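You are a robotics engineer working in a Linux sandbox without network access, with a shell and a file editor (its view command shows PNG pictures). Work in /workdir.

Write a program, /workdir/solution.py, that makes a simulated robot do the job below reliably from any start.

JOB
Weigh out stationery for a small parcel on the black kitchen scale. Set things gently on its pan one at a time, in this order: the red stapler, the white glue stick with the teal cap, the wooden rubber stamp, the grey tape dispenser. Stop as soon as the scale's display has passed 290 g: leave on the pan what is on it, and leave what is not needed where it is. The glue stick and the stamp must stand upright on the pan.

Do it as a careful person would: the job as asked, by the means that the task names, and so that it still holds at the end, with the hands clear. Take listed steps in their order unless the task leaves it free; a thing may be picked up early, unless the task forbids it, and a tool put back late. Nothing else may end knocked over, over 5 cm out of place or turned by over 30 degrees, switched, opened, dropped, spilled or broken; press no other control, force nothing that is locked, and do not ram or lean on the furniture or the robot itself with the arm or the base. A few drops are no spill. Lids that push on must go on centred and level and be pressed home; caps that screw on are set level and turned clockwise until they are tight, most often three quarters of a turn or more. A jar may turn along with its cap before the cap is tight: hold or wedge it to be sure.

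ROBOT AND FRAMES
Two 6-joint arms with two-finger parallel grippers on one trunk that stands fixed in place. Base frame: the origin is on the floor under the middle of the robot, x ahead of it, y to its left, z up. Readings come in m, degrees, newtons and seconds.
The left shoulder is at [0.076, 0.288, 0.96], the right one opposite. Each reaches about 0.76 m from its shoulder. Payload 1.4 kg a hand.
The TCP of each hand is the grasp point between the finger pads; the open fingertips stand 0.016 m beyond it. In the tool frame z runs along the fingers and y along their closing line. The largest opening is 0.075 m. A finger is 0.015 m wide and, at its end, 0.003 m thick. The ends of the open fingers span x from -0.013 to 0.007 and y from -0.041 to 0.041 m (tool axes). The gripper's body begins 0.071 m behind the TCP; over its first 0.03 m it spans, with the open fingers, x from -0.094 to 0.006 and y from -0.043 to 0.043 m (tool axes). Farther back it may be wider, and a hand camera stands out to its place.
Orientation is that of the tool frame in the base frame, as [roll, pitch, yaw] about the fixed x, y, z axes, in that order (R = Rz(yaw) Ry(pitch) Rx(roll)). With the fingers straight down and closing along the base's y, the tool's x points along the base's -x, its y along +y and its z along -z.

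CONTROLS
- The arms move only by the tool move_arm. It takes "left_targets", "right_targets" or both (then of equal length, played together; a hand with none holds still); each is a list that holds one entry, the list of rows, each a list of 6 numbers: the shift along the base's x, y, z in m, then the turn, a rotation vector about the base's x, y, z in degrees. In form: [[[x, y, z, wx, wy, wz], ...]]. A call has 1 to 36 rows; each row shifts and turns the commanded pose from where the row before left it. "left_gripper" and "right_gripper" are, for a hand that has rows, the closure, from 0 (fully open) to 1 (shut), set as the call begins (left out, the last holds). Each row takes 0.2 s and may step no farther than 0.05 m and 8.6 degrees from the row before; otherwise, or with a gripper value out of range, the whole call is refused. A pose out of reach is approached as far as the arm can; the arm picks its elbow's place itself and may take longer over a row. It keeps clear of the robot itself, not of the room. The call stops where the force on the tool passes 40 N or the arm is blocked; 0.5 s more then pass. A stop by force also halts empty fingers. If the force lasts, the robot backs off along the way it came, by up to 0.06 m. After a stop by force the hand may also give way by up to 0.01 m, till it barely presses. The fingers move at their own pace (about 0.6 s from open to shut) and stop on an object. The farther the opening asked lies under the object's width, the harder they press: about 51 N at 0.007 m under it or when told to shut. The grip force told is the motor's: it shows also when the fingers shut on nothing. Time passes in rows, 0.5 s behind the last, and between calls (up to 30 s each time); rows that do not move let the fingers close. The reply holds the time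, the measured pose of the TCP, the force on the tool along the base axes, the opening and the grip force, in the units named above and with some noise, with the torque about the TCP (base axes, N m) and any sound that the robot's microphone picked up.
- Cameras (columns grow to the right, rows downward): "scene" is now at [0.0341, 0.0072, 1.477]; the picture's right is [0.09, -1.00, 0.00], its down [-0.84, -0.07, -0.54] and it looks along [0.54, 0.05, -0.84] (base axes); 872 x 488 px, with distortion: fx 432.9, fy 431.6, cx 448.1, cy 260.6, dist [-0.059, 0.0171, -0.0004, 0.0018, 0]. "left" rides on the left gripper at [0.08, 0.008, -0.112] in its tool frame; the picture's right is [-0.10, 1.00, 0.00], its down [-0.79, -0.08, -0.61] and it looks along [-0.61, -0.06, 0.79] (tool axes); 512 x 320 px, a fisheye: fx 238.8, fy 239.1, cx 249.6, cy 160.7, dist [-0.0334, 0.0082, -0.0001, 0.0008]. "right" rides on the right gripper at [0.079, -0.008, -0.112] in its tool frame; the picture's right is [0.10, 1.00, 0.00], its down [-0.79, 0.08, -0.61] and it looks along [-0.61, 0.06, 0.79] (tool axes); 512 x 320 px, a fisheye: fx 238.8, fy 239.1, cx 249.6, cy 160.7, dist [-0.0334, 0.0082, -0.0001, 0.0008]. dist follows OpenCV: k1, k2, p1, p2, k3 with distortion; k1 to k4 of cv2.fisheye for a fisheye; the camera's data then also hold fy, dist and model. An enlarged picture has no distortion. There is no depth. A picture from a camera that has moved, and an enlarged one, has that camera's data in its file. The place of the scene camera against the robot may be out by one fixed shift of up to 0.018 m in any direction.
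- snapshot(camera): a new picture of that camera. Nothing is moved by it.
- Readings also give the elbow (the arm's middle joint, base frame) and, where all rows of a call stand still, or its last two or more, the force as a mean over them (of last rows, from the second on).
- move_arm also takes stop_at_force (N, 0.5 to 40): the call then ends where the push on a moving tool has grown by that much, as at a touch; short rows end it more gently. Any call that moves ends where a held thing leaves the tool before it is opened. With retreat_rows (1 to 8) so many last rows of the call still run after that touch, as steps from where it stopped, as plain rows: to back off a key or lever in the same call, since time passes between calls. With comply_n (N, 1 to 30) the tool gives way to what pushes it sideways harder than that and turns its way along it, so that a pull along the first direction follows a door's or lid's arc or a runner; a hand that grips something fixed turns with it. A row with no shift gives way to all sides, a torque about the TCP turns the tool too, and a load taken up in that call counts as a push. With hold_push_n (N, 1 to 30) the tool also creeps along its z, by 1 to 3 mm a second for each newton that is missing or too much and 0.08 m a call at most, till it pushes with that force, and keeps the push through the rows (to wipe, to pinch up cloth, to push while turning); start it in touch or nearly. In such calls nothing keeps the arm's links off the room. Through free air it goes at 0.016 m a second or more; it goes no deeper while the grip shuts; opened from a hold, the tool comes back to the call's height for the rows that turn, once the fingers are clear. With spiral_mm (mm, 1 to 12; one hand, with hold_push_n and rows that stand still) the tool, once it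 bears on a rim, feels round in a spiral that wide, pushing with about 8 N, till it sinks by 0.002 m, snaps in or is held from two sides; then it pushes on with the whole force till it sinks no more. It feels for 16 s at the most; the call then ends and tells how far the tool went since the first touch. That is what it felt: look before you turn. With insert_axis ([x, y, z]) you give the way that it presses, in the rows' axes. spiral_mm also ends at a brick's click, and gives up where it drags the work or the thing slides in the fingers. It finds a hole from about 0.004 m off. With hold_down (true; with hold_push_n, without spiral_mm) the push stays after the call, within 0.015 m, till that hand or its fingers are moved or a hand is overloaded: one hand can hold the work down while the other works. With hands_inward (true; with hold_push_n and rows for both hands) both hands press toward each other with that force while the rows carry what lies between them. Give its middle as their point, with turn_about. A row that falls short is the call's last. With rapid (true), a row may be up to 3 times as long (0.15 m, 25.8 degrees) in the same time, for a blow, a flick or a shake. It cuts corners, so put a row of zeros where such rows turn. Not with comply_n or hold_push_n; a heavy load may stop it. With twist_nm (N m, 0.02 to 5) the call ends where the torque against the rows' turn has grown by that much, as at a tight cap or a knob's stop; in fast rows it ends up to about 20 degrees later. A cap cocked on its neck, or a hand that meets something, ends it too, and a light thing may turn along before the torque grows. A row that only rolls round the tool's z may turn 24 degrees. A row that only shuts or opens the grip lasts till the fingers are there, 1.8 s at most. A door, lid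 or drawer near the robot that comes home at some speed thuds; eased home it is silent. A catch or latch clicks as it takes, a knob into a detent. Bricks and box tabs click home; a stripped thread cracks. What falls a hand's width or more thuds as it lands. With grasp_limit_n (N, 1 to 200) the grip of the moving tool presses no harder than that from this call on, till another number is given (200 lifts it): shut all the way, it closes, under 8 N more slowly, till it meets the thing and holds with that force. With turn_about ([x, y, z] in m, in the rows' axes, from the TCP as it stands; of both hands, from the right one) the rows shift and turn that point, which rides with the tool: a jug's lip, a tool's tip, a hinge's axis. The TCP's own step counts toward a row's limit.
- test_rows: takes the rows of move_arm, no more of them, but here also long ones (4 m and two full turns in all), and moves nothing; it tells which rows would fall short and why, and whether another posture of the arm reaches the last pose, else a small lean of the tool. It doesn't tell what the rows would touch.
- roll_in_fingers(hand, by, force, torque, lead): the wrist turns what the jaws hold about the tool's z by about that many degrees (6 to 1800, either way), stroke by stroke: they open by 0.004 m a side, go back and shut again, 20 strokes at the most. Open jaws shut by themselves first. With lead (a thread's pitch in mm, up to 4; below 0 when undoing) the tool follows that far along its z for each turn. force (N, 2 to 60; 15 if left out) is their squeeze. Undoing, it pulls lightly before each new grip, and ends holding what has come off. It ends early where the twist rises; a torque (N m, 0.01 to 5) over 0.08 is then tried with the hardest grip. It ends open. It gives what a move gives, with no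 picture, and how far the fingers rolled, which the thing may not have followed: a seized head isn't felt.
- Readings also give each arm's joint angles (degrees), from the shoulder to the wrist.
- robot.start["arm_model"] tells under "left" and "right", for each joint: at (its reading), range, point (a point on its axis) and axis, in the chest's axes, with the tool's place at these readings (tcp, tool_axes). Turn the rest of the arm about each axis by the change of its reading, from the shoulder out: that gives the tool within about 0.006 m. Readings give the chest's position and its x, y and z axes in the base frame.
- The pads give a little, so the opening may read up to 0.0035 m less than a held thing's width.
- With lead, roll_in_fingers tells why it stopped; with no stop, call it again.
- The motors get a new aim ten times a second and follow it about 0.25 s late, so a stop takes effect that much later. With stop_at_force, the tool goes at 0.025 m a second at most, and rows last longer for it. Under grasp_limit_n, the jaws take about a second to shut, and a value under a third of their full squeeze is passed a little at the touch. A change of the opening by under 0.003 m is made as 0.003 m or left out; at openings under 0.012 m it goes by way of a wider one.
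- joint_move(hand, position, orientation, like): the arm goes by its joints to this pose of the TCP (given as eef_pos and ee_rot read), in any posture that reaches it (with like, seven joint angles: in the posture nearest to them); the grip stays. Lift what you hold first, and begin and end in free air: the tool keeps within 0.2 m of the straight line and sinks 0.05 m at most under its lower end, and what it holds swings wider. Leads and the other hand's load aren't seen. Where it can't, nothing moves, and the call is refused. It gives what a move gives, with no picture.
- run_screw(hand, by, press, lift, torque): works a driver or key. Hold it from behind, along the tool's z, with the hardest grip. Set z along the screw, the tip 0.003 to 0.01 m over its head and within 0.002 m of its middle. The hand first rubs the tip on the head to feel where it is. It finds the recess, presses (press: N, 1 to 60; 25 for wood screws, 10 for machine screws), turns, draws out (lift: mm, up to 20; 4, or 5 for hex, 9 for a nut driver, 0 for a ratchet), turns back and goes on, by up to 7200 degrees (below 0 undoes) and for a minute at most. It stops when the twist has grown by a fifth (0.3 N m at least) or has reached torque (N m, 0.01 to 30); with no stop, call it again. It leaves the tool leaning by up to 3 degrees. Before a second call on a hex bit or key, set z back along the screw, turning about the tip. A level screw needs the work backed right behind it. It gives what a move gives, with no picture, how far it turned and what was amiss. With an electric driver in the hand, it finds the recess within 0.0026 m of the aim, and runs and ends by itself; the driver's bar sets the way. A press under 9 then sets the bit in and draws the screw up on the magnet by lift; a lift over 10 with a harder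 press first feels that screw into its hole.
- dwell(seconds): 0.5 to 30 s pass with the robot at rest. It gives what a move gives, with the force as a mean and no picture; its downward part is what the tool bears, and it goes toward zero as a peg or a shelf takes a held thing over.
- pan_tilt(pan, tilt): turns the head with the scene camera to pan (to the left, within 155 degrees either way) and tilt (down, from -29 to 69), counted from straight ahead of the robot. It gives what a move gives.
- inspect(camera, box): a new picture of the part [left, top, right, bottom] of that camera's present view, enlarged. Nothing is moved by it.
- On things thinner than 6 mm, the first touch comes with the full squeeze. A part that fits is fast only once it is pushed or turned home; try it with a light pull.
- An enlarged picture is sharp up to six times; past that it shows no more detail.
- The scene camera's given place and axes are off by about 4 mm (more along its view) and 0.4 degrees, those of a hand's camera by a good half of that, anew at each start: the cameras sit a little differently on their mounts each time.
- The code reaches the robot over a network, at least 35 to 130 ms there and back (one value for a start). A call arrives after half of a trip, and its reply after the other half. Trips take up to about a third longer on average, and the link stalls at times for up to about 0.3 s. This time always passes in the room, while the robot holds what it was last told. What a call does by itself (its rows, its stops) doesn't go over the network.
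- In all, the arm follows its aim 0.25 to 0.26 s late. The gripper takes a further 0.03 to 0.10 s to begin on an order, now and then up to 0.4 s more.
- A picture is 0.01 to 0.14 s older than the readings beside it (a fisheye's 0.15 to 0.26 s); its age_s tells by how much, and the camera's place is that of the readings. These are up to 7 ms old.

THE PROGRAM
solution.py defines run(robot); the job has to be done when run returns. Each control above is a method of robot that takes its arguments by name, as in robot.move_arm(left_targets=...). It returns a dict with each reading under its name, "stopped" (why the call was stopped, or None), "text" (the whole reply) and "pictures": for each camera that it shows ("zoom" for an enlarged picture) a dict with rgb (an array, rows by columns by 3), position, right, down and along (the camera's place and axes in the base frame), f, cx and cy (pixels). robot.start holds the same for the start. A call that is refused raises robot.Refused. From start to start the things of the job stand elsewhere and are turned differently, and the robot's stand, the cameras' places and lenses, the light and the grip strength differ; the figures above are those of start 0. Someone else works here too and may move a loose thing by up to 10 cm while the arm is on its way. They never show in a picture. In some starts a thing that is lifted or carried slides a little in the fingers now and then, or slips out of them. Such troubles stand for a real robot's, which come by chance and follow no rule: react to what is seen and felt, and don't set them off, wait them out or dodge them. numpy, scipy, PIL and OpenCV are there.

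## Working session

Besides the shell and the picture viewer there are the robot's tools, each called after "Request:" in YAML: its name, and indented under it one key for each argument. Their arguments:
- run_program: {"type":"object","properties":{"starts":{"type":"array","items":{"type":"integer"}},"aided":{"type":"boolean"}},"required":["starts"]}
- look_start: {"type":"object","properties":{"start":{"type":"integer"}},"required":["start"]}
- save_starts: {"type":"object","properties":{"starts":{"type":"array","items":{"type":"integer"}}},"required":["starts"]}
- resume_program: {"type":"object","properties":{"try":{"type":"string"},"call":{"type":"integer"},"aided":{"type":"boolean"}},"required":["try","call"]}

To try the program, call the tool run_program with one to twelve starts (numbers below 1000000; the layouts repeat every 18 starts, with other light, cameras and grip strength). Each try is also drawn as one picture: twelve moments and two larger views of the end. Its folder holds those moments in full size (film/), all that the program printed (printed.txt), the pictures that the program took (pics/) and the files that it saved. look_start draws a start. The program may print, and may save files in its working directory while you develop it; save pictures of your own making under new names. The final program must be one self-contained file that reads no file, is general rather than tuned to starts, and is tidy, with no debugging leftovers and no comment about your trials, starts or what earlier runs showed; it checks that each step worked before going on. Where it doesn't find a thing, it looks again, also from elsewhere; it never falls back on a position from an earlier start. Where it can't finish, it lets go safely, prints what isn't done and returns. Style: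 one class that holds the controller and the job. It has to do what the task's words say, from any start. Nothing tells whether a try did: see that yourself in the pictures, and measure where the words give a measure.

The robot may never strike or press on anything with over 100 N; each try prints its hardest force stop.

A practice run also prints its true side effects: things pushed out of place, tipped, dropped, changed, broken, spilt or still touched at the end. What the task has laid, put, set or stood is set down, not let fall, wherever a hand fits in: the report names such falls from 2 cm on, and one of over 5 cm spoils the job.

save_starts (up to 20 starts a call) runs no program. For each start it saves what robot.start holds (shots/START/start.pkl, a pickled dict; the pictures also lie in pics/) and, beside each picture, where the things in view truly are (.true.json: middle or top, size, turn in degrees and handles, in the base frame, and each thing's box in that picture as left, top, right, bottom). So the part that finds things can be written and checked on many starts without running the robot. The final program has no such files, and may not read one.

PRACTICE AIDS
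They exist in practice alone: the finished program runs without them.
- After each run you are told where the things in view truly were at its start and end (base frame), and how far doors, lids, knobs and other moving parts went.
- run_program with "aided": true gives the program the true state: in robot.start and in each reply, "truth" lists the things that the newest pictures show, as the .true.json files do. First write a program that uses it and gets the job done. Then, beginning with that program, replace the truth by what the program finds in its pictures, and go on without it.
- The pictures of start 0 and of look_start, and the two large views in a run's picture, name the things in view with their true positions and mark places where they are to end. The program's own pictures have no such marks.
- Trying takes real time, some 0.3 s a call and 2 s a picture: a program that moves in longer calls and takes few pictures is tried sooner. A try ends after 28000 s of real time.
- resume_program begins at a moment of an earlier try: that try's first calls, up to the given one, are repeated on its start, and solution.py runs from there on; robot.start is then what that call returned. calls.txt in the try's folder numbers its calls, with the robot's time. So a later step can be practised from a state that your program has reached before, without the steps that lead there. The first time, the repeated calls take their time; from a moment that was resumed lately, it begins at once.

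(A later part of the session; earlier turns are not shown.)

```bash
cd /workdir && sed -n 290,325p src/head.py && sed -n 1,330p src/cls.py
```

```text
TRAVEL_HEIGHT = 0.16    # of the empty hand over the desk, clear of everything on it
CARRY_HEIGHT = 0.016    # of a carried thing over what it passes: low, should it slip out
SIDE_GAP = 0.013        # between a carried thing and what it passes
STAGE = 10              # waypoints between two looks at a carried thing
LEAST_BEND = 18         # of the elbow, in degrees
DRAG = np.radians([0.1, 0.52, 0.32, 0.28, 0.2, 0.2])    # by which friction makes each joint trail its command

# The arms' errors: an offset of each joint, a shift of the whole arm, and a rest that goes with the posture.
OFFSET_VARIANCE = np.r_[np.full(6, np.radians(3)), np.full(3, 0.01)] ** 2
REST_VARIANCE = spread(3, 3, 0.4, 0.4) ** 2


def posture(arm, T):
    """Angles, points and axes of the six joints that put the tool at T."""
    wrist, finger = apply(T, [arm['wrist']])[..., 0, :], T[..., :3, 2]
    out = unit((wrist - arm['base']) * [1, 1, 0])
    side = np.cross(UP, out)
    link = unit(finger - side * dot(finger, side)[..., None])
    shoulder, fourth = arm['base'] + arm['lengths'][0] * out, wrist - arm['lengths'][3] * link
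    upper, fore = arm['lengths'][1:3]
    chord, span = unit(fourth - shoulder), np.linalg.norm(fourth - shoulder, axis=-1, keepdims=True)
    along = np.clip((upper ** 2 - fore ** 2 + span ** 2) / (2 * span), -upper, upper)
    elbow = shoulder + along * chord + np.sqrt(upper ** 2 - along ** 2) * np.cross(chord, side)
    pitches = [np.arctan2(dot(part, out), part[..., 2]) for part in (elbow - shoulder, fourth - elbow, link)]
    fifth = np.cross(link, side)
    angles = [np.arctan2(out[..., 1], out[..., 0]), pitches[0], pitches[1] - pitches[0], pitches[2] - pitches[1],
              np.arcsin(np.clip(dot(finger, side), -1, 1)),
              np.arctan2(dot(T[..., :3, 0], np.cross(finger, fifth)), dot(T[..., :3, 0], fifth))]
    return (np.stack(angles, axis=-1), np.stack([arm['base'] + 0 * out, shoulder, elbow, fourth, wrist, wrist], axis=-2),
            np.stack([UP + 0 * out, side, side, side, fifth, finger], axis=-2))


def describe_arm(model, chest):
    """Link lengths and joint ranges, the latter in the angles of posture(), from the robot's arm model."""
    at, ranges, points, axes = (np.delete(model[key], 2, axis=0) for key in ('at', 'range', 'point', 'axis'))
    points = points + chest
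class Weigher:
    """The robot's controller and the job. A step that doesn't work out raises RuntimeError."""

    def __init__(self, robot):
        start = robot.start
        self.robot, self.reading, self.lenses = robot, dict(start), start['pictures']
        self.arms = {hand: describe_arm(start['arm_model'][hand], start['chest position']) for hand in HANDS}
        self.aims = {hand: self.read_pose(hand) for hand in HANDS}
        self.mounts = {hand: inverse(self.aims[hand]) @ camera_pose(self.lenses[hand]) for hand in HANDS}
        self.leads = {hand: np.zeros(6) for hand in HANDS}      # of the joints' commands, against friction
        self.errors = dict.fromkeys(HANDS)
        self.head = camera_pose(self.lenses['scene'])
        self.desk = USUAL_DESK_HEIGHT
        self.poses = {}             # where each thing was last seen
        self.lost = set(SHAPES)     # things whose place isn't known just now
        self.begun = []             # things that belong on the pan
        self.held = None            # name of the thing in the fingers
        self.hold = None            # its pose in the tool frame
        self.hand = None            # the hand at work; the other one is parked

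    # ------------------------------------------------------------- the job

    def run(self):
        trouble = None
        for _ in range(ROUNDS):
            try:
                self.clear_hands()
                self.survey()
                name = self.next_thing()
                if name is None:
                    return
                self.calibrate()
                self.take(name)
                self.deliver()
            except (RuntimeError, self.robot.Refused) as error:
                trouble = error
                print(f'Starting over: {trouble}')
        self.give_up(trouble)

    def next_thing(self):
        """The thing to bring to the pan now, or None when there is nothing more to do."""
        for name in [SCALE] + self.begun:
            self.make_sure_of(name)
        amiss = [name for name in self.begun if not self.is_placed(name)]
        if amiss:
            return amiss[0]
        grams = self.weigh()
        print(f'The display reads {grams} g.')
        if grams > LIMIT:
            return None
        if len(self.begun) == len(ORDER):
            print(f'Not done: everything is on the pan, and the display has not passed {LIMIT} g.')
            return None
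        self.begun.append(ORDER[len(self.begun)])
        return self.next_thing() if self.begun[-1] == ORDER[-1] else self.begun[-1]

    def slot(self, name):
        """A thing's place in the scale's frame; all move together when the last thing is needed."""
        return np.array(HANDLING[name]['places'][self.begun == list(ORDER)])

    def is_placed(self, name):
        T = inverse(self.poses[SCALE]) @ self.poses[name]
        in_the_way = self.begun == list(ORDER) and name != ORDER[-1] and np.hypot(*T[:2, 3] - self.slot(name)) > 0.015
        return on_pan(name, T, 0.007) and (lean(T) < 10 or not HANDLING[name]['stands']) and not in_the_way

    def give_up(self, trouble):
        try:
            self.clear_hands()
        except (RuntimeError, self.robot.Refused) as error:
            print(f'The hands are not clear: {error}')
        left = [name for name in self.begun if name in self.lost or not self.is_placed(name)]
        print(f'Not done: the display was not seen to pass {LIMIT} g; not placed: {", ".join(left) or "-"}; {trouble}.')

    # ------------------------------------------------- taking and setting down

    def take(self, name):
        """Grips a thing, planning anew whenever it turns out to lie differently."""
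        self.make_sure_of(name)
        for _ in range(4):
            hand, grasp = self.plan(name)
            if self.hand not in (None, hand):
                self.clear_hands()
            self.hand = hand
            self.travel(hand, self.above(grasp))
            if self.close_in(hand, name, grasp):
                break
        else:
            raise RuntimeError(f'the {name} does not stay where it is seen')
        hold = inverse(self.tool(hand)) @ self.poses[name]
        self.move(hand, [], rest=6, grasp_limit_n=HANDLING[name]['force'], **{f'{hand}_gripper': 1.0})
        hold[1, 3] -= apply(hold, [grip_point(name, self.poses[name])])[0, 1]
        self.held, self.hold = name, hold
        self.check_grip(hand)

    def close_in(self, hand, name, grasp):
        """Brings the open fingers round a thing by sight; False if the plan no longer fits."""
        offset = inverse(self.poses[name]) @ grasp
        self.review(self.look('scene'), set(SHAPES) - {name})
        opening = self.widest_opening(hand, name, grasp)
        self.open(hand, opening)
        target = grasp
        for height in (0.05, 0, 0, 0):
            view = self.look(hand)
            self.spot(view, name)
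            before, target = target, self.poses[name] @ offset
            if apart(target, grasp) > 0.02 or self.room(hand, name, target, opening) < 0.004:
                return False
            if apart(target, self.tool(hand)) < 0.003 and apart(target, before) < 0.003:
                return True
            self.settle(hand, raised(target, height))
        return apart(target, self.tool(hand)) < 0.006

    def deliver(self):
        """Lifts the held thing, carries it by stages, looking at it after each, and sets it down."""
        hand, name, goal = self.hand, self.held, None
        self.settle(hand, raised(self.tool(hand), CARRY_HEIGHT), pace=0.01)
        for _ in range(16):
            self.look_round(hand)
            goal, route = self.plan_carrying(hand, name, goal)
            step = step_between(self.poses[name], goal)
            if np.hypot(*step[:2]) > 0.006 or np.linalg.norm(step[3:]) > np.radians(4):
                self.move(hand, route[:STAGE if len(route) > 1.5 * STAGE else None], pace=0.012)
            elif step[2] < -1.5 * CARRY_HEIGHT:
                self.settle(hand, raised(goal, 0.01) @ inverse(self.hold), pace=0.008)
            else:
                self.lower(hand, goal)
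                self.check_hold(self.look(hand), hand)
                if np.linalg.norm(step_between(self.poses[name], goal)[3:5]) < np.radians(6):
                    return self.release(hand)
                self.settle(hand, raised(self.tool(hand), CARRY_HEIGHT), pace=0.008)
        raise RuntimeError(f'the {name} does not get to its place')

    def lower(self, hand, goal):
        """Creeps down onto the goal until the display shows the touch, or the arm stays behind."""
        empty = self.read_display('scene')
        target = goal @ inverse(self.hold)
        self.settle(hand, raised(target, 0.005), pace=0.005, tries=1)
        heights = []
        for _ in range(20):
            heights.append(self.tool(hand)[2, 3] - target[2, 3])
            grams = None if empty is None else self.read_display('scene')
            if grams is not None and grams > empty + HANDLING[self.held]['touch']:
                return
            if len(heights) > 3 and heights[-4] - heights[-1] < 0.0015:
                return
            self.move(hand, [raised(target, heights[-1] - 0.002)], rest=0)
        raise RuntimeError(f'the {self.held} does not land')

    def release(self, hand):
        name, self.held = self.held, None
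        self.open(hand, self.widest_opening(hand, name, self.tool(hand)))
        self.lost.add(name)

    def check_grip(self, hand):
        name, width = self.held, self.reading[f'{hand}_grip_width']
        if width < 0.7 * HANDLING[name]['width'] or 'left the tool' in (self.reading['stopped'] or ''):
            self.held = None
            self.lost.add(name)
            raise RuntimeError(f'the {name} is not in the fingers')
        self.poses[name] = self.tool(hand) @ self.hold

    def clear_hands(self):
        """Sets down whatever is held where it is, lets go, and parks."""
        if self.held:
            floor = self.floor_under(self.held, self.poses[self.held])
            drop = resting(SHAPES[self.held], self.poses[self.held], floor)[2, 3] - self.poses[self.held][2, 3]
            self.move(self.hand, [raised(self.tool(self.hand), drop - 0.004)], pace=0.004, stop_at_force=8)
            self.release(self.hand)
        for hand, side in HANDS.items():
            parked = pose((0.2, 0.39 * side, 1), pointing(0, 0))
            if apart(self.tool(hand), parked) > 0.03:
                if self.reading[f'{hand}_grip_width'] < 0.02 or self.reading[f'{hand}_grip_force'] > 3:
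                    self.open(hand, 0.06)
                self.travel(hand, parked)
        self.hand = None

    # ------------------------------------------------------------- planning

    def plan(self, name):
        """The hand and the grasp with which to bring a thing to the pan, or else to a handier place."""
        T = self.poses[name]
        own = [prism(apply(T, points), bearing(T[:3, 0])) for _, points in SHAPES[name]]
        grasps, awkwardness = grasps_of(name, T)
        options = []
        for hand in HANDS:
            costs = awkwardness + self.pose_costs(hand, name, grasps)
            costs += np.linalg.norm(T[:3, 3] - self.arms[hand]['base']) / 0.08
            costs[clearance(*self.spheres(hand, grasps, FULL_OPENING), own) < 0.001] = np.inf
            options += [(cost, hand, grasp) for cost, grasp in zip(costs, grasps) if cost < np.inf]
        options.sort(key=lambda option: option[0])
        for goals, goal_costs in self.goals(name):
            best, tried = (np.inf, None, None), []
            for cost, hand, grasp in options:
                kind = hand, *np.round(grasp[2, :3], 2)
                if cost + goal_costs.min(initial=np.inf) < best[0] and tried.count(kind) < 2:
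                    tried.append(kind)
                    more, _, route = self.placing(hand, name, inverse(grasp) @ T, goals, goal_costs, best[0] - cost)
                    if cost + more < best[0] and self.in_reach(hand, [self.above(grasp), grasp, *route]):
                        best = cost + more, hand, grasp
            if best[1]:
                return best[1:]
        raise RuntimeError(f'no way to move the {name}')

    def plan_carrying(self, hand, name, goal):
        """The goal of the held thing and the tool's route to it; an earlier goal is kept while it can be."""
        kept = [] if goal is None else [(goal[None], np.zeros(1))]
        for goals, costs in chain(kept, self.goals(name)):
            cost, goal, route = self.placing(hand, name, self.hold, goals, costs)
            if cost < np.inf:
                return goal, route
        raise RuntimeError(f'no place for the {name}')

    def goals(self, name):
        """Poses to set a thing down in, with their costs: on the pan first, then on the desk."""
        T, scale, stands = self.poses[name], self.poses[SCALE], HANDLING[name]['stands']
        as_it_lies = turn('z', -bearing(T[:3, 2 if stands and lean(T) > 45 else 0])) @ T[:3, :3]
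        proper = np.eye(3) if stands or lean(T) < 45 else as_it_lies
        x, y, yaw = combinations(*np.linspace(-0.06, 0.06, 13) + PAN_MIDDLE[:, None], np.arange(0, 360, 10))
        goals = resting(SHAPES[name], pose(np.c_[x, y, 0 * x], turn('z', yaw) @ proper), PAN_TOP)
        costs = np.hypot(*(np.c_[x, y] - self.slot(name)).T) / 0.012
        costs += abs(np.sin(np.radians(yaw))) * (np.ptp(corners(SHAPES[name]), axis=0) @ [40, -40, 0])
        fitting = on_pan(name, goals, 0)
        yield scale @ goals[fitting], costs[fitting]
        x, y, yaw = combinations(np.arange(0.3, 0.56, 0.025), np.arange(-0.35, 0.36, 0.025), np.arange(0, 360, 30))
        for attitude in (proper, as_it_lies)[:1 + (stands and lean(T) > 45)]:
            goals = resting(SHAPES[name], pose(np.c_[x, y, 0 * x], turn('z', yaw) @ attitude), self.desk)
            free = clearance(apply(goals, lattice(SHAPES[name]) * [1, 1, 0.1]), 0, self.floors()[:1]) > 0.02
            yield goals[free], np.hypot(x - 0.33, y - scale[1, 3])[free] / 0.02

    def placing(self, hand, name, hold, goals, costs, limit=np.inf):
        """The cheapest of the goals for a thing held so: the cost, the goal and the tool's route."""
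        costs = costs + np.linalg.norm(step_between(self.poses[name], goals)[:, 3:], axis=1) / 1.5
        goals, costs = goals[costs < limit], costs[costs < limit]
        costs += self.pose_costs(hand, name, goals @ inverse(hold))
        goals, costs = goals[costs < limit], costs[costs < limit]
        costs += crowding(clearance(apply(goals, lattice(SHAPES[name])), 0, self.obstacles(name)) + 0.003)
        costs += 2 * self.hides_display(hand, goals @ inverse(hold))
        best = np.inf, None, None
        for k in np.argsort(costs)[:8]:
            if costs[k] < min(limit, best[0]):
                cost, route = self.route(hand, name, hold, goals[k])
                if costs[k] + cost < best[0]:
                    best = costs[k] + cost, goals[k], route
        return best

    def route(self, hand, name, hold, goal):
        """The best low way to carry a thing to over its goal: the cost and the tool's poses."""
        shape, obstacles = SHAPES[name], self.obstacles(name) + self.floors()
        step = step_between(self.poses[name], goal)
        length = np.hypot(*step[:2])
        share = np.linspace(0, 1, 3 + int(max(length, 0.12 * np.linalg.norm(step[3:])) / 0.012))[:, None]
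        bulges = np.array([0, 0.15, -0.15, 0.3, -0.3, 0.5, -0.5])
        aside = bulges[:, None, None] * 4 * share * (1 - share) * np.r_[np.cross(UP, step[:3]), 0, 0, 0]
        ways = resting(shape, stepped(self.poses[name], (share * step + aside).reshape(-1, 6)), self.desk)
        tools = ways @ inverse(hold)
        lifts = np.maximum(lift_needed(apply(ways, lattice(shape)), 0, obstacles),
                           lift_needed(*self.spheres(hand, tools, HANDLING[name]['width']), obstacles))
        lifts = maximum_filter1d(lifts.reshape(len(bulges), -1), 3) + CARRY_HEIGHT
        tools = raised(tools, lifts.ravel())
        costs = np.maximum(lifts.max(axis=1) - 0.04, 0) / 0.008 + 15 * length * bulges ** 2
        costs += 0.3 * self.strain(hand, tools, 2).reshape(lifts.shape).mean(axis=1)
        return costs.min(), tools.reshape(*lifts.shape, 4, 4)[np.argmin(costs)]

    def pose_costs(self, hand, name, tools):
        """What it costs to come straight down into these tool poses, the fingers just clear of the thing."""
        costs = self.strain(hand, tools, 5) + 0.3 * self.strain(hand, self.above(tools), 1)
        opening, fine = min(HANDLING[name]['width'] + 0.02, FULL_OPENING), costs < np.inf
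        costs[fine] += crowding(self.room(hand, name, tools[fine], opening))
        return costs

    def strain(self, hand, tools, least):
        """How awkward tool poses are for an arm; infinite with fewer than least degrees to spare."""
        arm = self.arms[hand]
        angles = posture(arm, self.as_read(hand, tools))[0]
        spare = np.degrees((arm['play'] - abs(wrapped(angles - arm['middle']))).min(axis=-1))
        spare = np.minimum(spare, np.degrees(angles[..., 2]) - LEAST_BEND)
        return np.where(spare > least, (np.maximum(25 - spare, 0) / 10) ** 2, np.inf)

    def spheres(self, hand, tools, opening):
        """Centres and radii of spheres that cover the hand and the outer part of its arm."""
        centres, radii = hand_spheres(opening)
        _, points, axes = posture(self.arms[hand], tools)
        shoulder, elbow, fourth, wrist = np.moveaxis(points[..., 1:5, :], -2, 0)
        crank = elbow + 0.06 * np.cross(unit(fourth - elbow), axes[..., 1, :])
        arm = np.stack([*np.linspace(shoulder, elbow, 6)[3:], *np.linspace(crank, fourth, 6),
                        wrist + 0.045 * axes[..., 4, :]], axis=-2)
        return np.concatenate([apply(tools, centres), arm], axis=-2), np.r_[radii, np.full(10, 0.045)]

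    def obstacles(self, name):
        """Prisms round the robot's body and round the things, but for the scale and the one named."""
        return BODY + [prism(apply(T, corners(SHAPES[other])), bearing(T[:3, 0]))
                       for other, T in self.poses.items() if other not in (name, SCALE)]

    def floors(self):
        scale = self.poses[SCALE]
        return [prism(apply(scale, corners(SHAPES[SCALE])), bearing(scale[:3, 0])), prism(apply(scale, lathe((2000, 0))))]

    def room(self, hand, name, tools, opening):
        """The gap round the robot at these tool poses; it may come nearer to the floors than to the things."""
        spheres = self.spheres(hand, tools, opening)
        return np.minimum(clearance(*spheres, self.obstacles(name)), clearance(*spheres, self.floors()) + 0.005)

    def hides_display(self, hand, tools):
        centres, radii = self.spheres(hand, tools, 0.04)
        display = apply(self.poses[SCALE], [middle(DISPLAY)])[0]
        off_line = np.linalg.norm(np.cross(centres - display, unit(self.head[:3, 3] - display)), axis=-1)
        return (off_line < radii + 0.025).any(axis=-1)

    def widest_opening(self, hand, name, tool):
        openings = np.minimum(HANDLING[name]['width'] + np.array([0.05, 0.035, 0.025, 0.016]), FULL_OPENING)
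        gaps = [min(self.room(hand, name, tool, opening), 0.012) for opening in openings]
        return openings[np.argmax(np.round(gaps, 3))]

    def above(self, tools):
        """Tool poses moved up or down to where the hand passes over everything."""
        centres, radii = hand_spheres(FULL_OPENING)
        return raised(tools, self.desk + TRAVEL_HEIGHT - (apply(tools, centres)[..., 2] - radii).min(axis=-1))

    def in_reach(self, hand, waypoints):
        waypoints = np.array(waypoints)[np.linspace(0, len(waypoints) - 1, min(len(waypoints), 30)).astype(int)]
        rows = as_rows(np.array([self.aims[hand], *self.as_read(hand, waypoints)]))
        return 'fall short' not in self.robot.test_rows(**{f'{hand}_targets': [rows]})['text']

    # --------------------------------------------------------------- seeing

    def look(self, camera, around=None):
        """An enlarged picture round some points, or else of all that matters to that camera."""
        lens = self.lenses[camera]
        place = self.head if camera == 'scene' else self.tool(camera) @ self.mounts[camera]
        if around is not None:
```

```bash
cd /workdir && sed -n 330,640p src/cls.py; cat src/debug.py
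```

```text
        if around is not None:
            box = box_round(lens, place, around)
        elif camera == 'scene':
            box = box_round(lens, place, np.column_stack(combinations(*WORK_AREA.T, [self.desk, self.desk + 0.1])))
        else:
            box = (np.tile(lens['rgb'].shape[1::-1], 2) * [0.2, 0, 0.78, 0.72]).astype(int).tolist()
        picture = self.robot.inspect(camera=camera, box=box)['pictures']['zoom']
        if camera == 'scene':
            place = camera_pose(picture)
            robot = [centre + radius * BALL for hand in HANDS
                     for centre, radius in zip(*self.spheres(hand, self.tool(hand), self.reading[f'{hand}_grip_width']))]
        else:
            parts = [points for _, points in fingers(self.reading[f'{camera}_grip_width'])] + [PALM]
            robot = [apply(self.tool(camera), points) for points in parts]
        return dict(name=camera, camera=place, f=picture['f'], centre=np.array([picture['cx'], picture['cy']]),
                    rgb=picture['rgb'], layers=layers(picture['rgb'], desk_white(picture['rgb'])), robot=robot)

    def sight_of(self, view, name):
        """The view, marked with what may hide a thing."""
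        others = [apply(T, points) for other, T in self.poses.items() if other not in {name, SCALE} | self.lost
                  for _, points in SHAPES[other]]
        return behind(view, view['robot'] + others)

    def turn_head(self, pan, tilt):
        self.robot.pan_tilt(pan=pan, tilt=tilt)
        self.head = camera_pose(self.robot.snapshot(camera='scene')['pictures']['scene'])

    def survey(self):
        if SCALE in self.lost:
            self.turn_head(*HEAD_POSES[0])
        self.review(self.look('scene'), SHAPES)

    def review(self, view, names):
        """Checks that things are where they were, and looks for those that aren't."""
        for name in SHAPES:
            if name in names and name not in self.lost:
                seen = follow(self.sight_of(view, name), SHAPES[name], self.poses[name], spread(6, 2, 0.7, 3), 0.01)
                if seen['visible'] > 0.4 and (seen['match'] < 0.4 or apart(seen['pose'], self.poses[name]) > 0.009):
                    self.lost.add(name)
            if name in names and name in self.lost and (name == SCALE or SCALE in self.poses):
                self.find(view, name)

    def find(self, view, name):
        """Looks closely at the patches of a thing's colour, those near its last place first."""
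        spots = colour_spots(view, SHAPES[name], self.desk)
        if name in self.poses:
            spots = spots[np.argsort(np.linalg.norm(spots - self.poses[name][:3, 3], axis=1))]
        size, best, found = np.ptp(corners(SHAPES[name]), axis=0).max(), 0.36, None
        for spot in spots:
            if best < 0.65:
                close = self.look('scene', spot + (0.6 * size + 0.06) * BALL) if view['name'] == 'scene' else view
                seen = self.recognise(self.sight_of(close, name), name, spot)
                if seen['match'] > 0.5 and seen['match'] * seen['visible'] > best:
                    best, found = seen['match'] * seen['visible'], seen['pose']
        if found is not None:
            self.poses[name] = found
            self.lost.discard(name)
            if name == SCALE:
                self.poses[name], self.desk = pose(found[:3, 3], turn('z', bearing(found[:3, 0]))), found[2, 3]

    def recognise(self, view, name, spot):
        """The best fit of a thing, lying in any way, whose colour shows at spot."""
        shape, fits = SHAPES[name], []
        reach = 0.5 * np.ptp(shape[0][1], axis=0).max() + 0.015
        doubt = spread(15, 2 if SCALE in self.poses else 30, 0.7, 10)
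        for attitude in ATTITUDES[name]:
            rotations = turn('z', np.arange(0, 360, 10)) @ turn('xy', attitude)
            guesses = [align(view, shape, self.seated(view, name, pose(spot - R @ middle(shape[:1]), R)), reach)
                       for R in rotations]
            for _, T in sorted(guesses, key=lambda guess: -guess[0])[:4]:
                fits.append(follow(view, shape, self.seated(view, name, T), doubt, 0.01))
        best = max(fits, key=lambda seen: seen['support'] * seen['match'])
        if best['match'] < 0.6 and name != SCALE:
            askew = follow(view, shape, best['pose'], spread(10, 6, 10, 10), 0.01)
            return askew if askew['match'] > 0.65 else best
        return best

    def seated(self, view, name, T):
        """T slid along the line of sight until the thing rests on the scale or the desk."""
        ray = apply(T, [middle(SHAPES[name][:1])])[0] - view['camera'][:3, 3]
        for floor in (self.desk + PAN_TOP, self.desk):
            slid = pose(T[:3, 3] + ray / ray[2] * (resting(SHAPES[name], T, floor) - T)[2, 3], T[:3, :3])
            if self.floor_under(name, slid) == floor:
                break
        return slid

    def floor_under(self, name, T):
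        if name == SCALE:
            return self.desk
        local = apply(inverse(self.poses[SCALE]) @ T, [middle(SHAPES[name])])[0]
        return self.desk + PAN_TOP * (abs(local[:2]) < corners(SHAPES[SCALE])[:, :2].max(axis=0)).all()

    def make_sure_of(self, name):
        """Looks for a lost thing with the head turned other ways, and then with the hands."""
        if name not in self.lost:
            return
        self.clear_hands()
        for head in (*HEAD_POSES[1:], HEAD_POSES[0]):
            if name in self.lost or head == HEAD_POSES[0]:
                self.turn_head(*head)
                self.review(self.look('scene'), self.lost | {name})
        if name in self.lost and name != SCALE:
            self.calibrate()
            for hand, side in HANDS.items():
                for x, y in ((0.33, 0.3), (0.52, 0.3), (0.52, 0.08), (0.33, 0.08)):
                    if name in self.lost:
                        self.travel(hand, pose((x, y * side, self.desk + 0.24), pointing(0, 30)))
                        self.find(self.look(hand), name)
                self.clear_hands()
        if name in self.lost:
            raise RuntimeError(f'the {name} is nowhere to be seen')

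    def spot(self, view, name):
        """Takes a thing's pose from a hand's picture."""
        seen = follow(self.sight_of(view, name), SHAPES[name], self.poses[name], spread(8, 4, 1, 4), 0.02)
        if seen['match'] > 0.45:
            self.poses[name] = seen['pose']
            return
        self.lost.add(name)
        self.find(view, name)
        if name in self.lost:
            raise RuntimeError(f'the {name} is not where it was')

    def look_round(self, hand):
        """While carrying: checks the other things, the arm's errors and the hold."""
        self.review(self.look('scene'), set(SHAPES) - {self.held})
        view = self.look(hand)
        self.check_hold(view, hand)
        self.sight_scale(view, hand, self.read_pose(hand), spread(6, 6, 1.5, 1.5), 0.015)
        self.poses[self.held] = self.tool(hand) @ self.hold

    def check_hold(self, view, hand):
        """Measures how the held thing sits in the fingers; it may have slid or swung between the pads."""
        name, tool = self.held, self.tool(hand)
        view = dict(self.sight_of(view, name), camera=self.mounts[hand])
        grip = apply(self.hold, [grip_point(name, self.poses[name])])[0]
        shape = [(colour, points - apply(inverse(self.hold), [grip])[0]) for colour, points in SHAPES[name]]
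        expected, swing = pose(grip, self.hold[:3, :3]), HANDLING[name]['swing']
        seen = follow(view, shape, expected, np.r_[0.003, 0.001, 0.003, np.radians([swing, 3, swing])], 0.008)
        if seen['match'] < 0.6:
            starts = [pose(grip, turn('y', angle) @ self.hold[:3, :3]) for angle in (-40, -25, -12, 0, 12, 25, 40)]
            doubt = np.r_[0.008, 0.002, 0.008, np.radians([3 * swing, 10, 3 * swing])]
            other = max((follow(view, shape, T, doubt, 0.02) for T in starts), key=lambda fitted: fitted['support'])
            seen = other if other['support'] > 1.2 * seen['support'] else seen
        if seen['match'] > 0.35:
            self.hold = seen['pose'] @ inverse(expected) @ self.hold
        self.poses[name] = tool @ self.hold

    def read_display(self, camera):
        """The grams that the display shows, or None if it can't be read from here."""
        scale = self.poses[SCALE]
        view = behind(self.look(camera, apply(scale, middle(DISPLAY) + 0.07 * BALL * [0.8, 1, 0])), [])
        seen = follow(view, DISPLAY, scale, spread(5, 10, 0.5, 1), 0.02)
        if seen['match'] < 0.75 or seen['visible'] < 0.95:
            return None
        low, high = corners(DISPLAY).min(axis=0), corners(DISPLAY).max(axis=0)
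        face = np.column_stack(combinations(np.linspace(high[0], low[0], 96), np.linspace(high[1], low[1], 240), high[2]))
        pixels = project(view, apply(seen['pose'], face)).reshape(96, 240, 2)
        return read_number(sample(view['rgb'].astype(np.float32).mean(axis=2), pixels))

    def weigh(self):
        """A steady reading of the display, from the head or else from a hand."""
        for camera in ('scene', *HANDS):
            if camera != 'scene':
                self.calibrate()
                self.travel(camera, self.viewpoints(camera, apply(self.poses[SCALE], [middle(DISPLAY)])[0])[0])
            readings = [self.read_display(camera)]
            while len(readings) < 5 and (readings[-1] is None or readings.count(readings[-1]) < 2):
                self.robot.dwell(seconds=0.5)
                readings.append(self.read_display(camera))
            self.clear_hands()
            if readings[-1] is not None and readings.count(readings[-1]) > 1:
                return readings[-1]
        raise RuntimeError('the display cannot be read')

    # ----------------------------------------------------- the arms' errors

    def calibrate(self):
        """Lets each hand look at its fingers and at the scale from several sides."""
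        for hand in HANDS:
            if self.errors[hand]:
                continue
            scale, views = self.poses[SCALE], []
            for viewpoint in self.viewpoints(hand, scale[:3, 3]):
                self.travel(hand, viewpoint)
                views.append((self.look(hand), self.read_pose(hand)))
            self.clear_hands()
            self.survey()
            if self.poses[SCALE] is not scale or SCALE in self.lost:
                raise RuntimeError('the scale has moved')
            shape, doubt = fingers(self.reading[f'{hand}_grip_width']), spread(2.3, 2.3, 0.25, 0.25)
            fits = [follow(behind(dict(view, camera=self.mounts[hand]), []), shape, pose(), doubt, 0.01)
                    for view, _ in views]
            shifts = [seen['pose'][:3, 3] for seen in fits if seen['match'] > 0.2]
            if shifts:
                self.mounts[hand][:3, 3] -= np.median(shifts, axis=0)
            for view, read in views:
                self.sight_scale(view, hand, read, spread(30, 30, 5, 5), 0.09)
            if not self.errors[hand] or len(self.errors[hand]['sightings']) < 3:
                self.errors[hand] = None
                raise RuntimeError(f'the {hand} hand has no good sight of the scale')

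    def viewpoints(self, hand, target):
        """Up to six unlike tool poses from which a hand's camera sees a point, the handiest first."""
        heading, tilt, distance = combinations(np.arange(-45, 46, 15), np.arange(5, 56, 10), (0.3, 0.34, 0.38, 0.42))
        rotations = pointing(heading + bearing(target - self.arms[hand]['base']), tilt)
        offsets = self.mounts[hand][:3, 3] + distance[:, None] * unit(np.array([-0.25, 0, 1]))
        tools = pose(target - (rotations @ offsets[..., None])[..., 0], rotations)
        costs = self.strain(hand, tools, 8) + crowding(self.room(hand, SCALE, tools, FULL_OPENING) - 0.03)
        costs += 10 * distance + abs(heading) / 45 + abs(tilt - 25) / 30
        order = [k for k in np.argsort(costs) if costs[k] < np.inf and tools[k, 2, 3] > self.above(tools[k])[2, 3] + 0.01]
        if not order:
            raise RuntimeError(f'the {hand} hand cannot look at the scale')
        angles, chosen = posture(self.arms[hand], tools)[0], order[:1]
        for _ in range(5):
            chosen.append(min(order, key=lambda k: likeness(wrapped(angles[k] - angles[chosen]), 0).max()))
        return tools[chosen]

    def sight_scale(self, view, hand, read, doubt, reach):
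        """Learns an arm's error from where its camera sees the scale; read is the tool's pose as it was read."""
        believed, scale = self.as_true(hand, read), self.poses[SCALE]
        view = dict(self.sight_of(view, SCALE), camera=believed @ self.mounts[hand])
        seen = follow(view, SHAPES[SCALE], scale, doubt, reach)
        if seen['match'] < 0.65 or seen['visible'] < 0.3 or SCALE in self.lost:
            return
        lever = np.eye(6)
        lever[:3, 3:] = np.cross(np.eye(3), believed[:3, 3] - scale[:3, 3]).T
        error = step_between(read, scale @ inverse(seen['pose']) @ believed) - lever @ seen['step']
        covariance = 4 * lever @ seen['covariance'] @ lever.T + np.diag(spread(0.5, 0.5, 0.1, 0.1) ** 2)
        earlier = self.errors[hand]['sightings'] if self.errors[hand] else []
        self.errors[hand] = explain(earlier + [(*error_modes(self.arms[hand], read), error, covariance)])

    def error_at(self, hand, read):
        known = self.errors[hand]
        if not known:
            return np.zeros(read.shape[:-2] + (6,))
        angles, modes = error_modes(self.arms[hand], read)
        return known['offsets'] @ modes + likeness(angles, known['angles']) @ known['rests']

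    def as_true(self, hand, read):
        return stepped(read, self.error_at(hand, read))

    def as_read(self, hand, true):
        return stepped(true, -self.error_at(hand, stepped(true, -self.error_at(hand, true))))

    # --------------------------------------------------------------- moving

    def read_pose(self, hand):
        return pose(self.reading[f'{hand}_eef_pos'], turn('xyz', self.reading[f'{hand}_ee_rot']))

    def tool(self, hand):
        """Where the tool truly is."""
        return self.as_true(hand, self.read_pose(hand))

    def move(self, hand, waypoints, pace=0.033, catch_up=1.0, rest=1, **options):
        """Takes the tool through true poses, making good that share of its present lag, and rests some rows."""
        rows = []
        if len(waypoints):
            start = stepped(self.aims[hand], catch_up * step_between(self.aims[hand], self.read_pose(hand)))
            path = subdivided(np.array([start, *self.as_read(hand, np.array(waypoints))]), pace)
            angles, modes = error_modes(self.arms[hand], path)
            leads = [self.leads[hand]]
            for change in np.diff(angles, axis=0):
                leads.append(np.clip(leads[-1] + 4 * change, -DRAG, DRAG))
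            rows = as_rows(stepped(path, np.einsum('kj,kjs->ks', leads, modes[:, :6])))
            self.aims[hand], self.leads[hand] = path[-1], leads[-1]
        rows += [[0.0] * 6] * rest
        for first in range(0, len(rows), 36):
            self.reading = self.robot.move_arm(**{f'{hand}_targets': [rows[first:first + 36]]}, **options)
            if self.reading['stopped']:
                self.aims[hand], self.leads[hand] = self.read_pose(hand), np.zeros(6)
            if self.held and hand == self.hand:
                self.check_grip(hand)
            if self.reading['stopped']:
                if 'stop_at_force' in options:
                    return
                raise RuntimeError(self.reading['stopped'])

    def settle(self, hand, target, pace=0.02, tries=3):
        """Moves to a pose and makes good what the soft joints leave."""
        self.move(hand, [target], pace)
        for _ in range(tries):
            if apart(self.tool(hand), target) < 0.002:
                break
            self.move(hand, [target], pace, catch_up=0.7)

    def travel(self, hand, target):
        """Takes the empty hand straight up, and over everything to a pose, where it opens."""
        clear = self.above(self.tool(hand))
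        if self.tool(hand)[2, 3] < clear[2, 3] - 0.015:
            self.move(hand, [clear], pace=0.02, rest=0)
        self.move(hand, [target], **{f'{hand}_gripper': 0.0})

    def open(self, hand, opening):
        self.move(hand, [], rest=3, **{f'{hand}_gripper': float(1 - opening / FULL_OPENING)})


def run(robot):
    Weigher(robot).run()


# ---- debugging tail (not part of the final program)
import pickle, time, traceback
np.set_printoptions(precision=1, suppress=True, linewidth=200)
LOG = open('log.txt', 'w'); RECORD = []; STATE = dict(w=None, n=0, truth={})
def log(*a):
    print('%6.1f' % STATE['w'].reading.get('clock', 0), *a, file=LOG, flush=True)
def mm(step): return '[%s | %s]' % (' '.join('%.1f' % v for v in step[:3] * 1000), ' '.join('%.1f' % v for v in np.degrees(step[3:])))
def brief(T):
    return '(%.3f %.3f %.3f yaw %.0f lean %.1f)' % (*T[:3, 3], bearing(T[:3, 0]), lean(T))
def name_of(shape):
    if shape is DISPLAY: return 'display'
    for n, s in SHAPES.items():
        if s is shape or (len(s) == len(shape) and s[0][0] == shape[0][0] and len(s[0][1]) == len(shape[0][1])): return n
    return 'fingers'
_follow = follow
def follow(view, shape, T, doubt, reach):
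    seen = _follow(view, shape, T, doubt, reach)
    if not STATE.get('quiet'):
        log('    fit #%d %s %s m%.2f v%.2f s%.0f' % (view['id'], view['name'], name_of(shape), seen['match'], seen['visible'], seen['support']), mm(step_between(T, seen['pose'])))
        RECORD.append(dict(id=view['id'], camera=view['camera'], what=name_of(shape), shape=shape, T=T, doubt=doubt, reach=reach, pose=seen['pose'], match=seen['match'],
                           free=cv2.imencode('.png', np.uint16(np.minimum(view['free'], 9) * 1000))[1]))
    return seen
VIEWS = {}; MOVES = []
class Spy:
    def __init__(s, robot): s.r = robot; s.start = robot.start; s.Refused = robot.Refused
    def __getattr__(s, k):
        f = getattr(s.r, k)
        def call(**a):
            r = f(**a); STATE['n'] += 1
            for t in r.get('truth') or []: STATE['truth'][t['name']] = t
            if k == 'test_rows' and 'fall short' in r['text']: log('   test_rows', r['text'][:200])
            if k == 'move_arm': MOVES.append((a, {x: y for x, y in r.items() if x not in ('truth', 'text', 'pictures')}, STATE['w'].held))
            if r.get('stopped'): log('   STOPPED', r['stopped'])
            return r
        return call
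class Debug(Weigher):
    def look(s, camera, around=None):
        v = super().look(camera, around); v['id'] = STATE['n']
        VIEWS[v['id']] = {k: x for k, x in v.items() if k not in ('layers', 'robot')}
        VIEWS[v['id']].update(poses=dict(s.poses), desk=s.desk, rgb=cv2.imencode('.png', v['rgb'])[1], robot=v['robot'])
        return v
    def versus(s, name):
        t, S = STATE['truth'].get(name), STATE['truth'].get('kitchen scale')
        if not t or not S or name not in s.poses or 'yaw' not in t: return ''
        own = apply(s.poses[name], [middle(SHAPES[name])])[0] - s.poses[SCALE][:3, 3]
        return 'vs truth %s yaw %.0f tilt %s' % ((own - t['centre'] + S['centre'])[:2] * 1000, (bearing(s.poses[name][:3, 0]) - t['yaw'] + 180) % 360 - 180, t.get('tilt'))
    def recognise(s, view, name, spot):
        STATE['quiet'] = True; seen = super().recognise(view, name, spot); STATE['quiet'] = False
        log('   recognise #%d %s at %s m%.2f v%.2f s%.0f' % (view['id'], name, np.round(spot * 1000), seen['match'], seen['visible'], seen['support']), brief(seen['pose']))
        RECORD.append(dict(id=view['id'], camera=view['camera'], what=name, shape=SHAPES[name], spot=spot, pose=seen['pose'], match=seen['match'],
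                           free=cv2.imencode('.png', np.uint16(np.minimum(view['free'], 9) * 1000))[1]))
        return seen
    def find(s, view, name):
        super().find(view, name); log('  find', name, 'LOST' if name in s.lost else s.versus(name))
    def plan(s, name):
        t = time.process_time(); hand, g = super().plan(name)
        head = bearing(np.cross(g[:3, 1], UP))
        log('PLAN', name, hand, brief(s.poses[name]), 'heading %.0f tilt %.0f' % (head, np.degrees(np.arctan2(g[:3, 2] @ turn('z', head)[:, 0], -g[2, 2]))), '%.1fs' % (time.process_time() - t))
        return hand, g
    def plan_carrying(s, hand, name, goal):
        goal, route = super().plan_carrying(hand, name, goal)
        log('  carry', brief(s.poses[name]), s.versus(name), '-> scale', brief(inverse(s.poses[SCALE]) @ goal), len(route), 'top %.0f' % (1000 * (apply(route @ s.hold, corners(SHAPES[name]))[..., 2].min(1).max() - s.desk)))
        return goal, route
    def move(s, hand, waypoints, pace=0.033, catch_up=1.0, rest=1, **o):
        try: super().move(hand, waypoints, pace, catch_up, rest, **o)
        finally:
            log('   move', hand, len(waypoints), np.round(s.tool(hand)[:3, 3] * 1000), 'miss', mm(step_between(s.aims[hand], s.read_pose(hand))), 'w %.1f f %.0f' % (s.reading[hand + '_grip_width'] * 1000, s.reading[hand + '_grip_force']), 'F', s.reading[hand + '_force'])
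    def sight_scale(s, view, hand, read, doubt, reach):
        before = s.error_at(hand, read); super().sight_scale(view, hand, read, doubt, reach)
        log('   sight', hand, len(s.errors[hand]['sightings']) if s.errors[hand] else 0, 'error', mm(s.error_at(hand, read)), 'change', mm(s.error_at(hand, read) - before))
    def calibrate(s):
        old = {h: m.copy() for h, m in s.mounts.items()}; todo = not all(s.errors.values()); super().calibrate()
        if todo: log('MOUNTS', [(s.mounts[h] - old[h])[:3, 3] * 1000 for h in HANDS], [np.degrees(s.errors[h]['offsets'][:6]) for h in HANDS])
    def read_display(s, camera):
        STATE['quiet'] = False; g = super().read_display(camera); log('   display', camera, g); return g
    def spot(s, view, name):
        super().spot(view, name); log('  spot', brief(s.poses[name]), s.versus(name))
for _n in ('take', 'deliver', 'lower', 'release', 'survey', 'make_sure_of', 'close_in'):
    def _wrap(n):
        def f(s, *a):
            log(n.upper(), *[x for x in a if isinstance(x, str)])
            try: return getattr(Weigher, n)(s, *a)
            except RuntimeError as e: log('!!', n, e); raise
        return f
    setattr(Debug, _n, _wrap(_n))
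def run(robot):
    w = STATE['w'] = Debug(Spy(robot))
    try: w.run()
    except Exception: traceback.print_exc(file=LOG); raise
    finally:
        log('END cpu %.0f' % time.process_time()); pickle.dump((VIEWS, RECORD), open('views.pkl', 'wb'))
        pickle.dump((MOVES, {x: y for x, y in robot.start.items() if x != 'pictures'}), open('moves.pkl', 'wb'))
```

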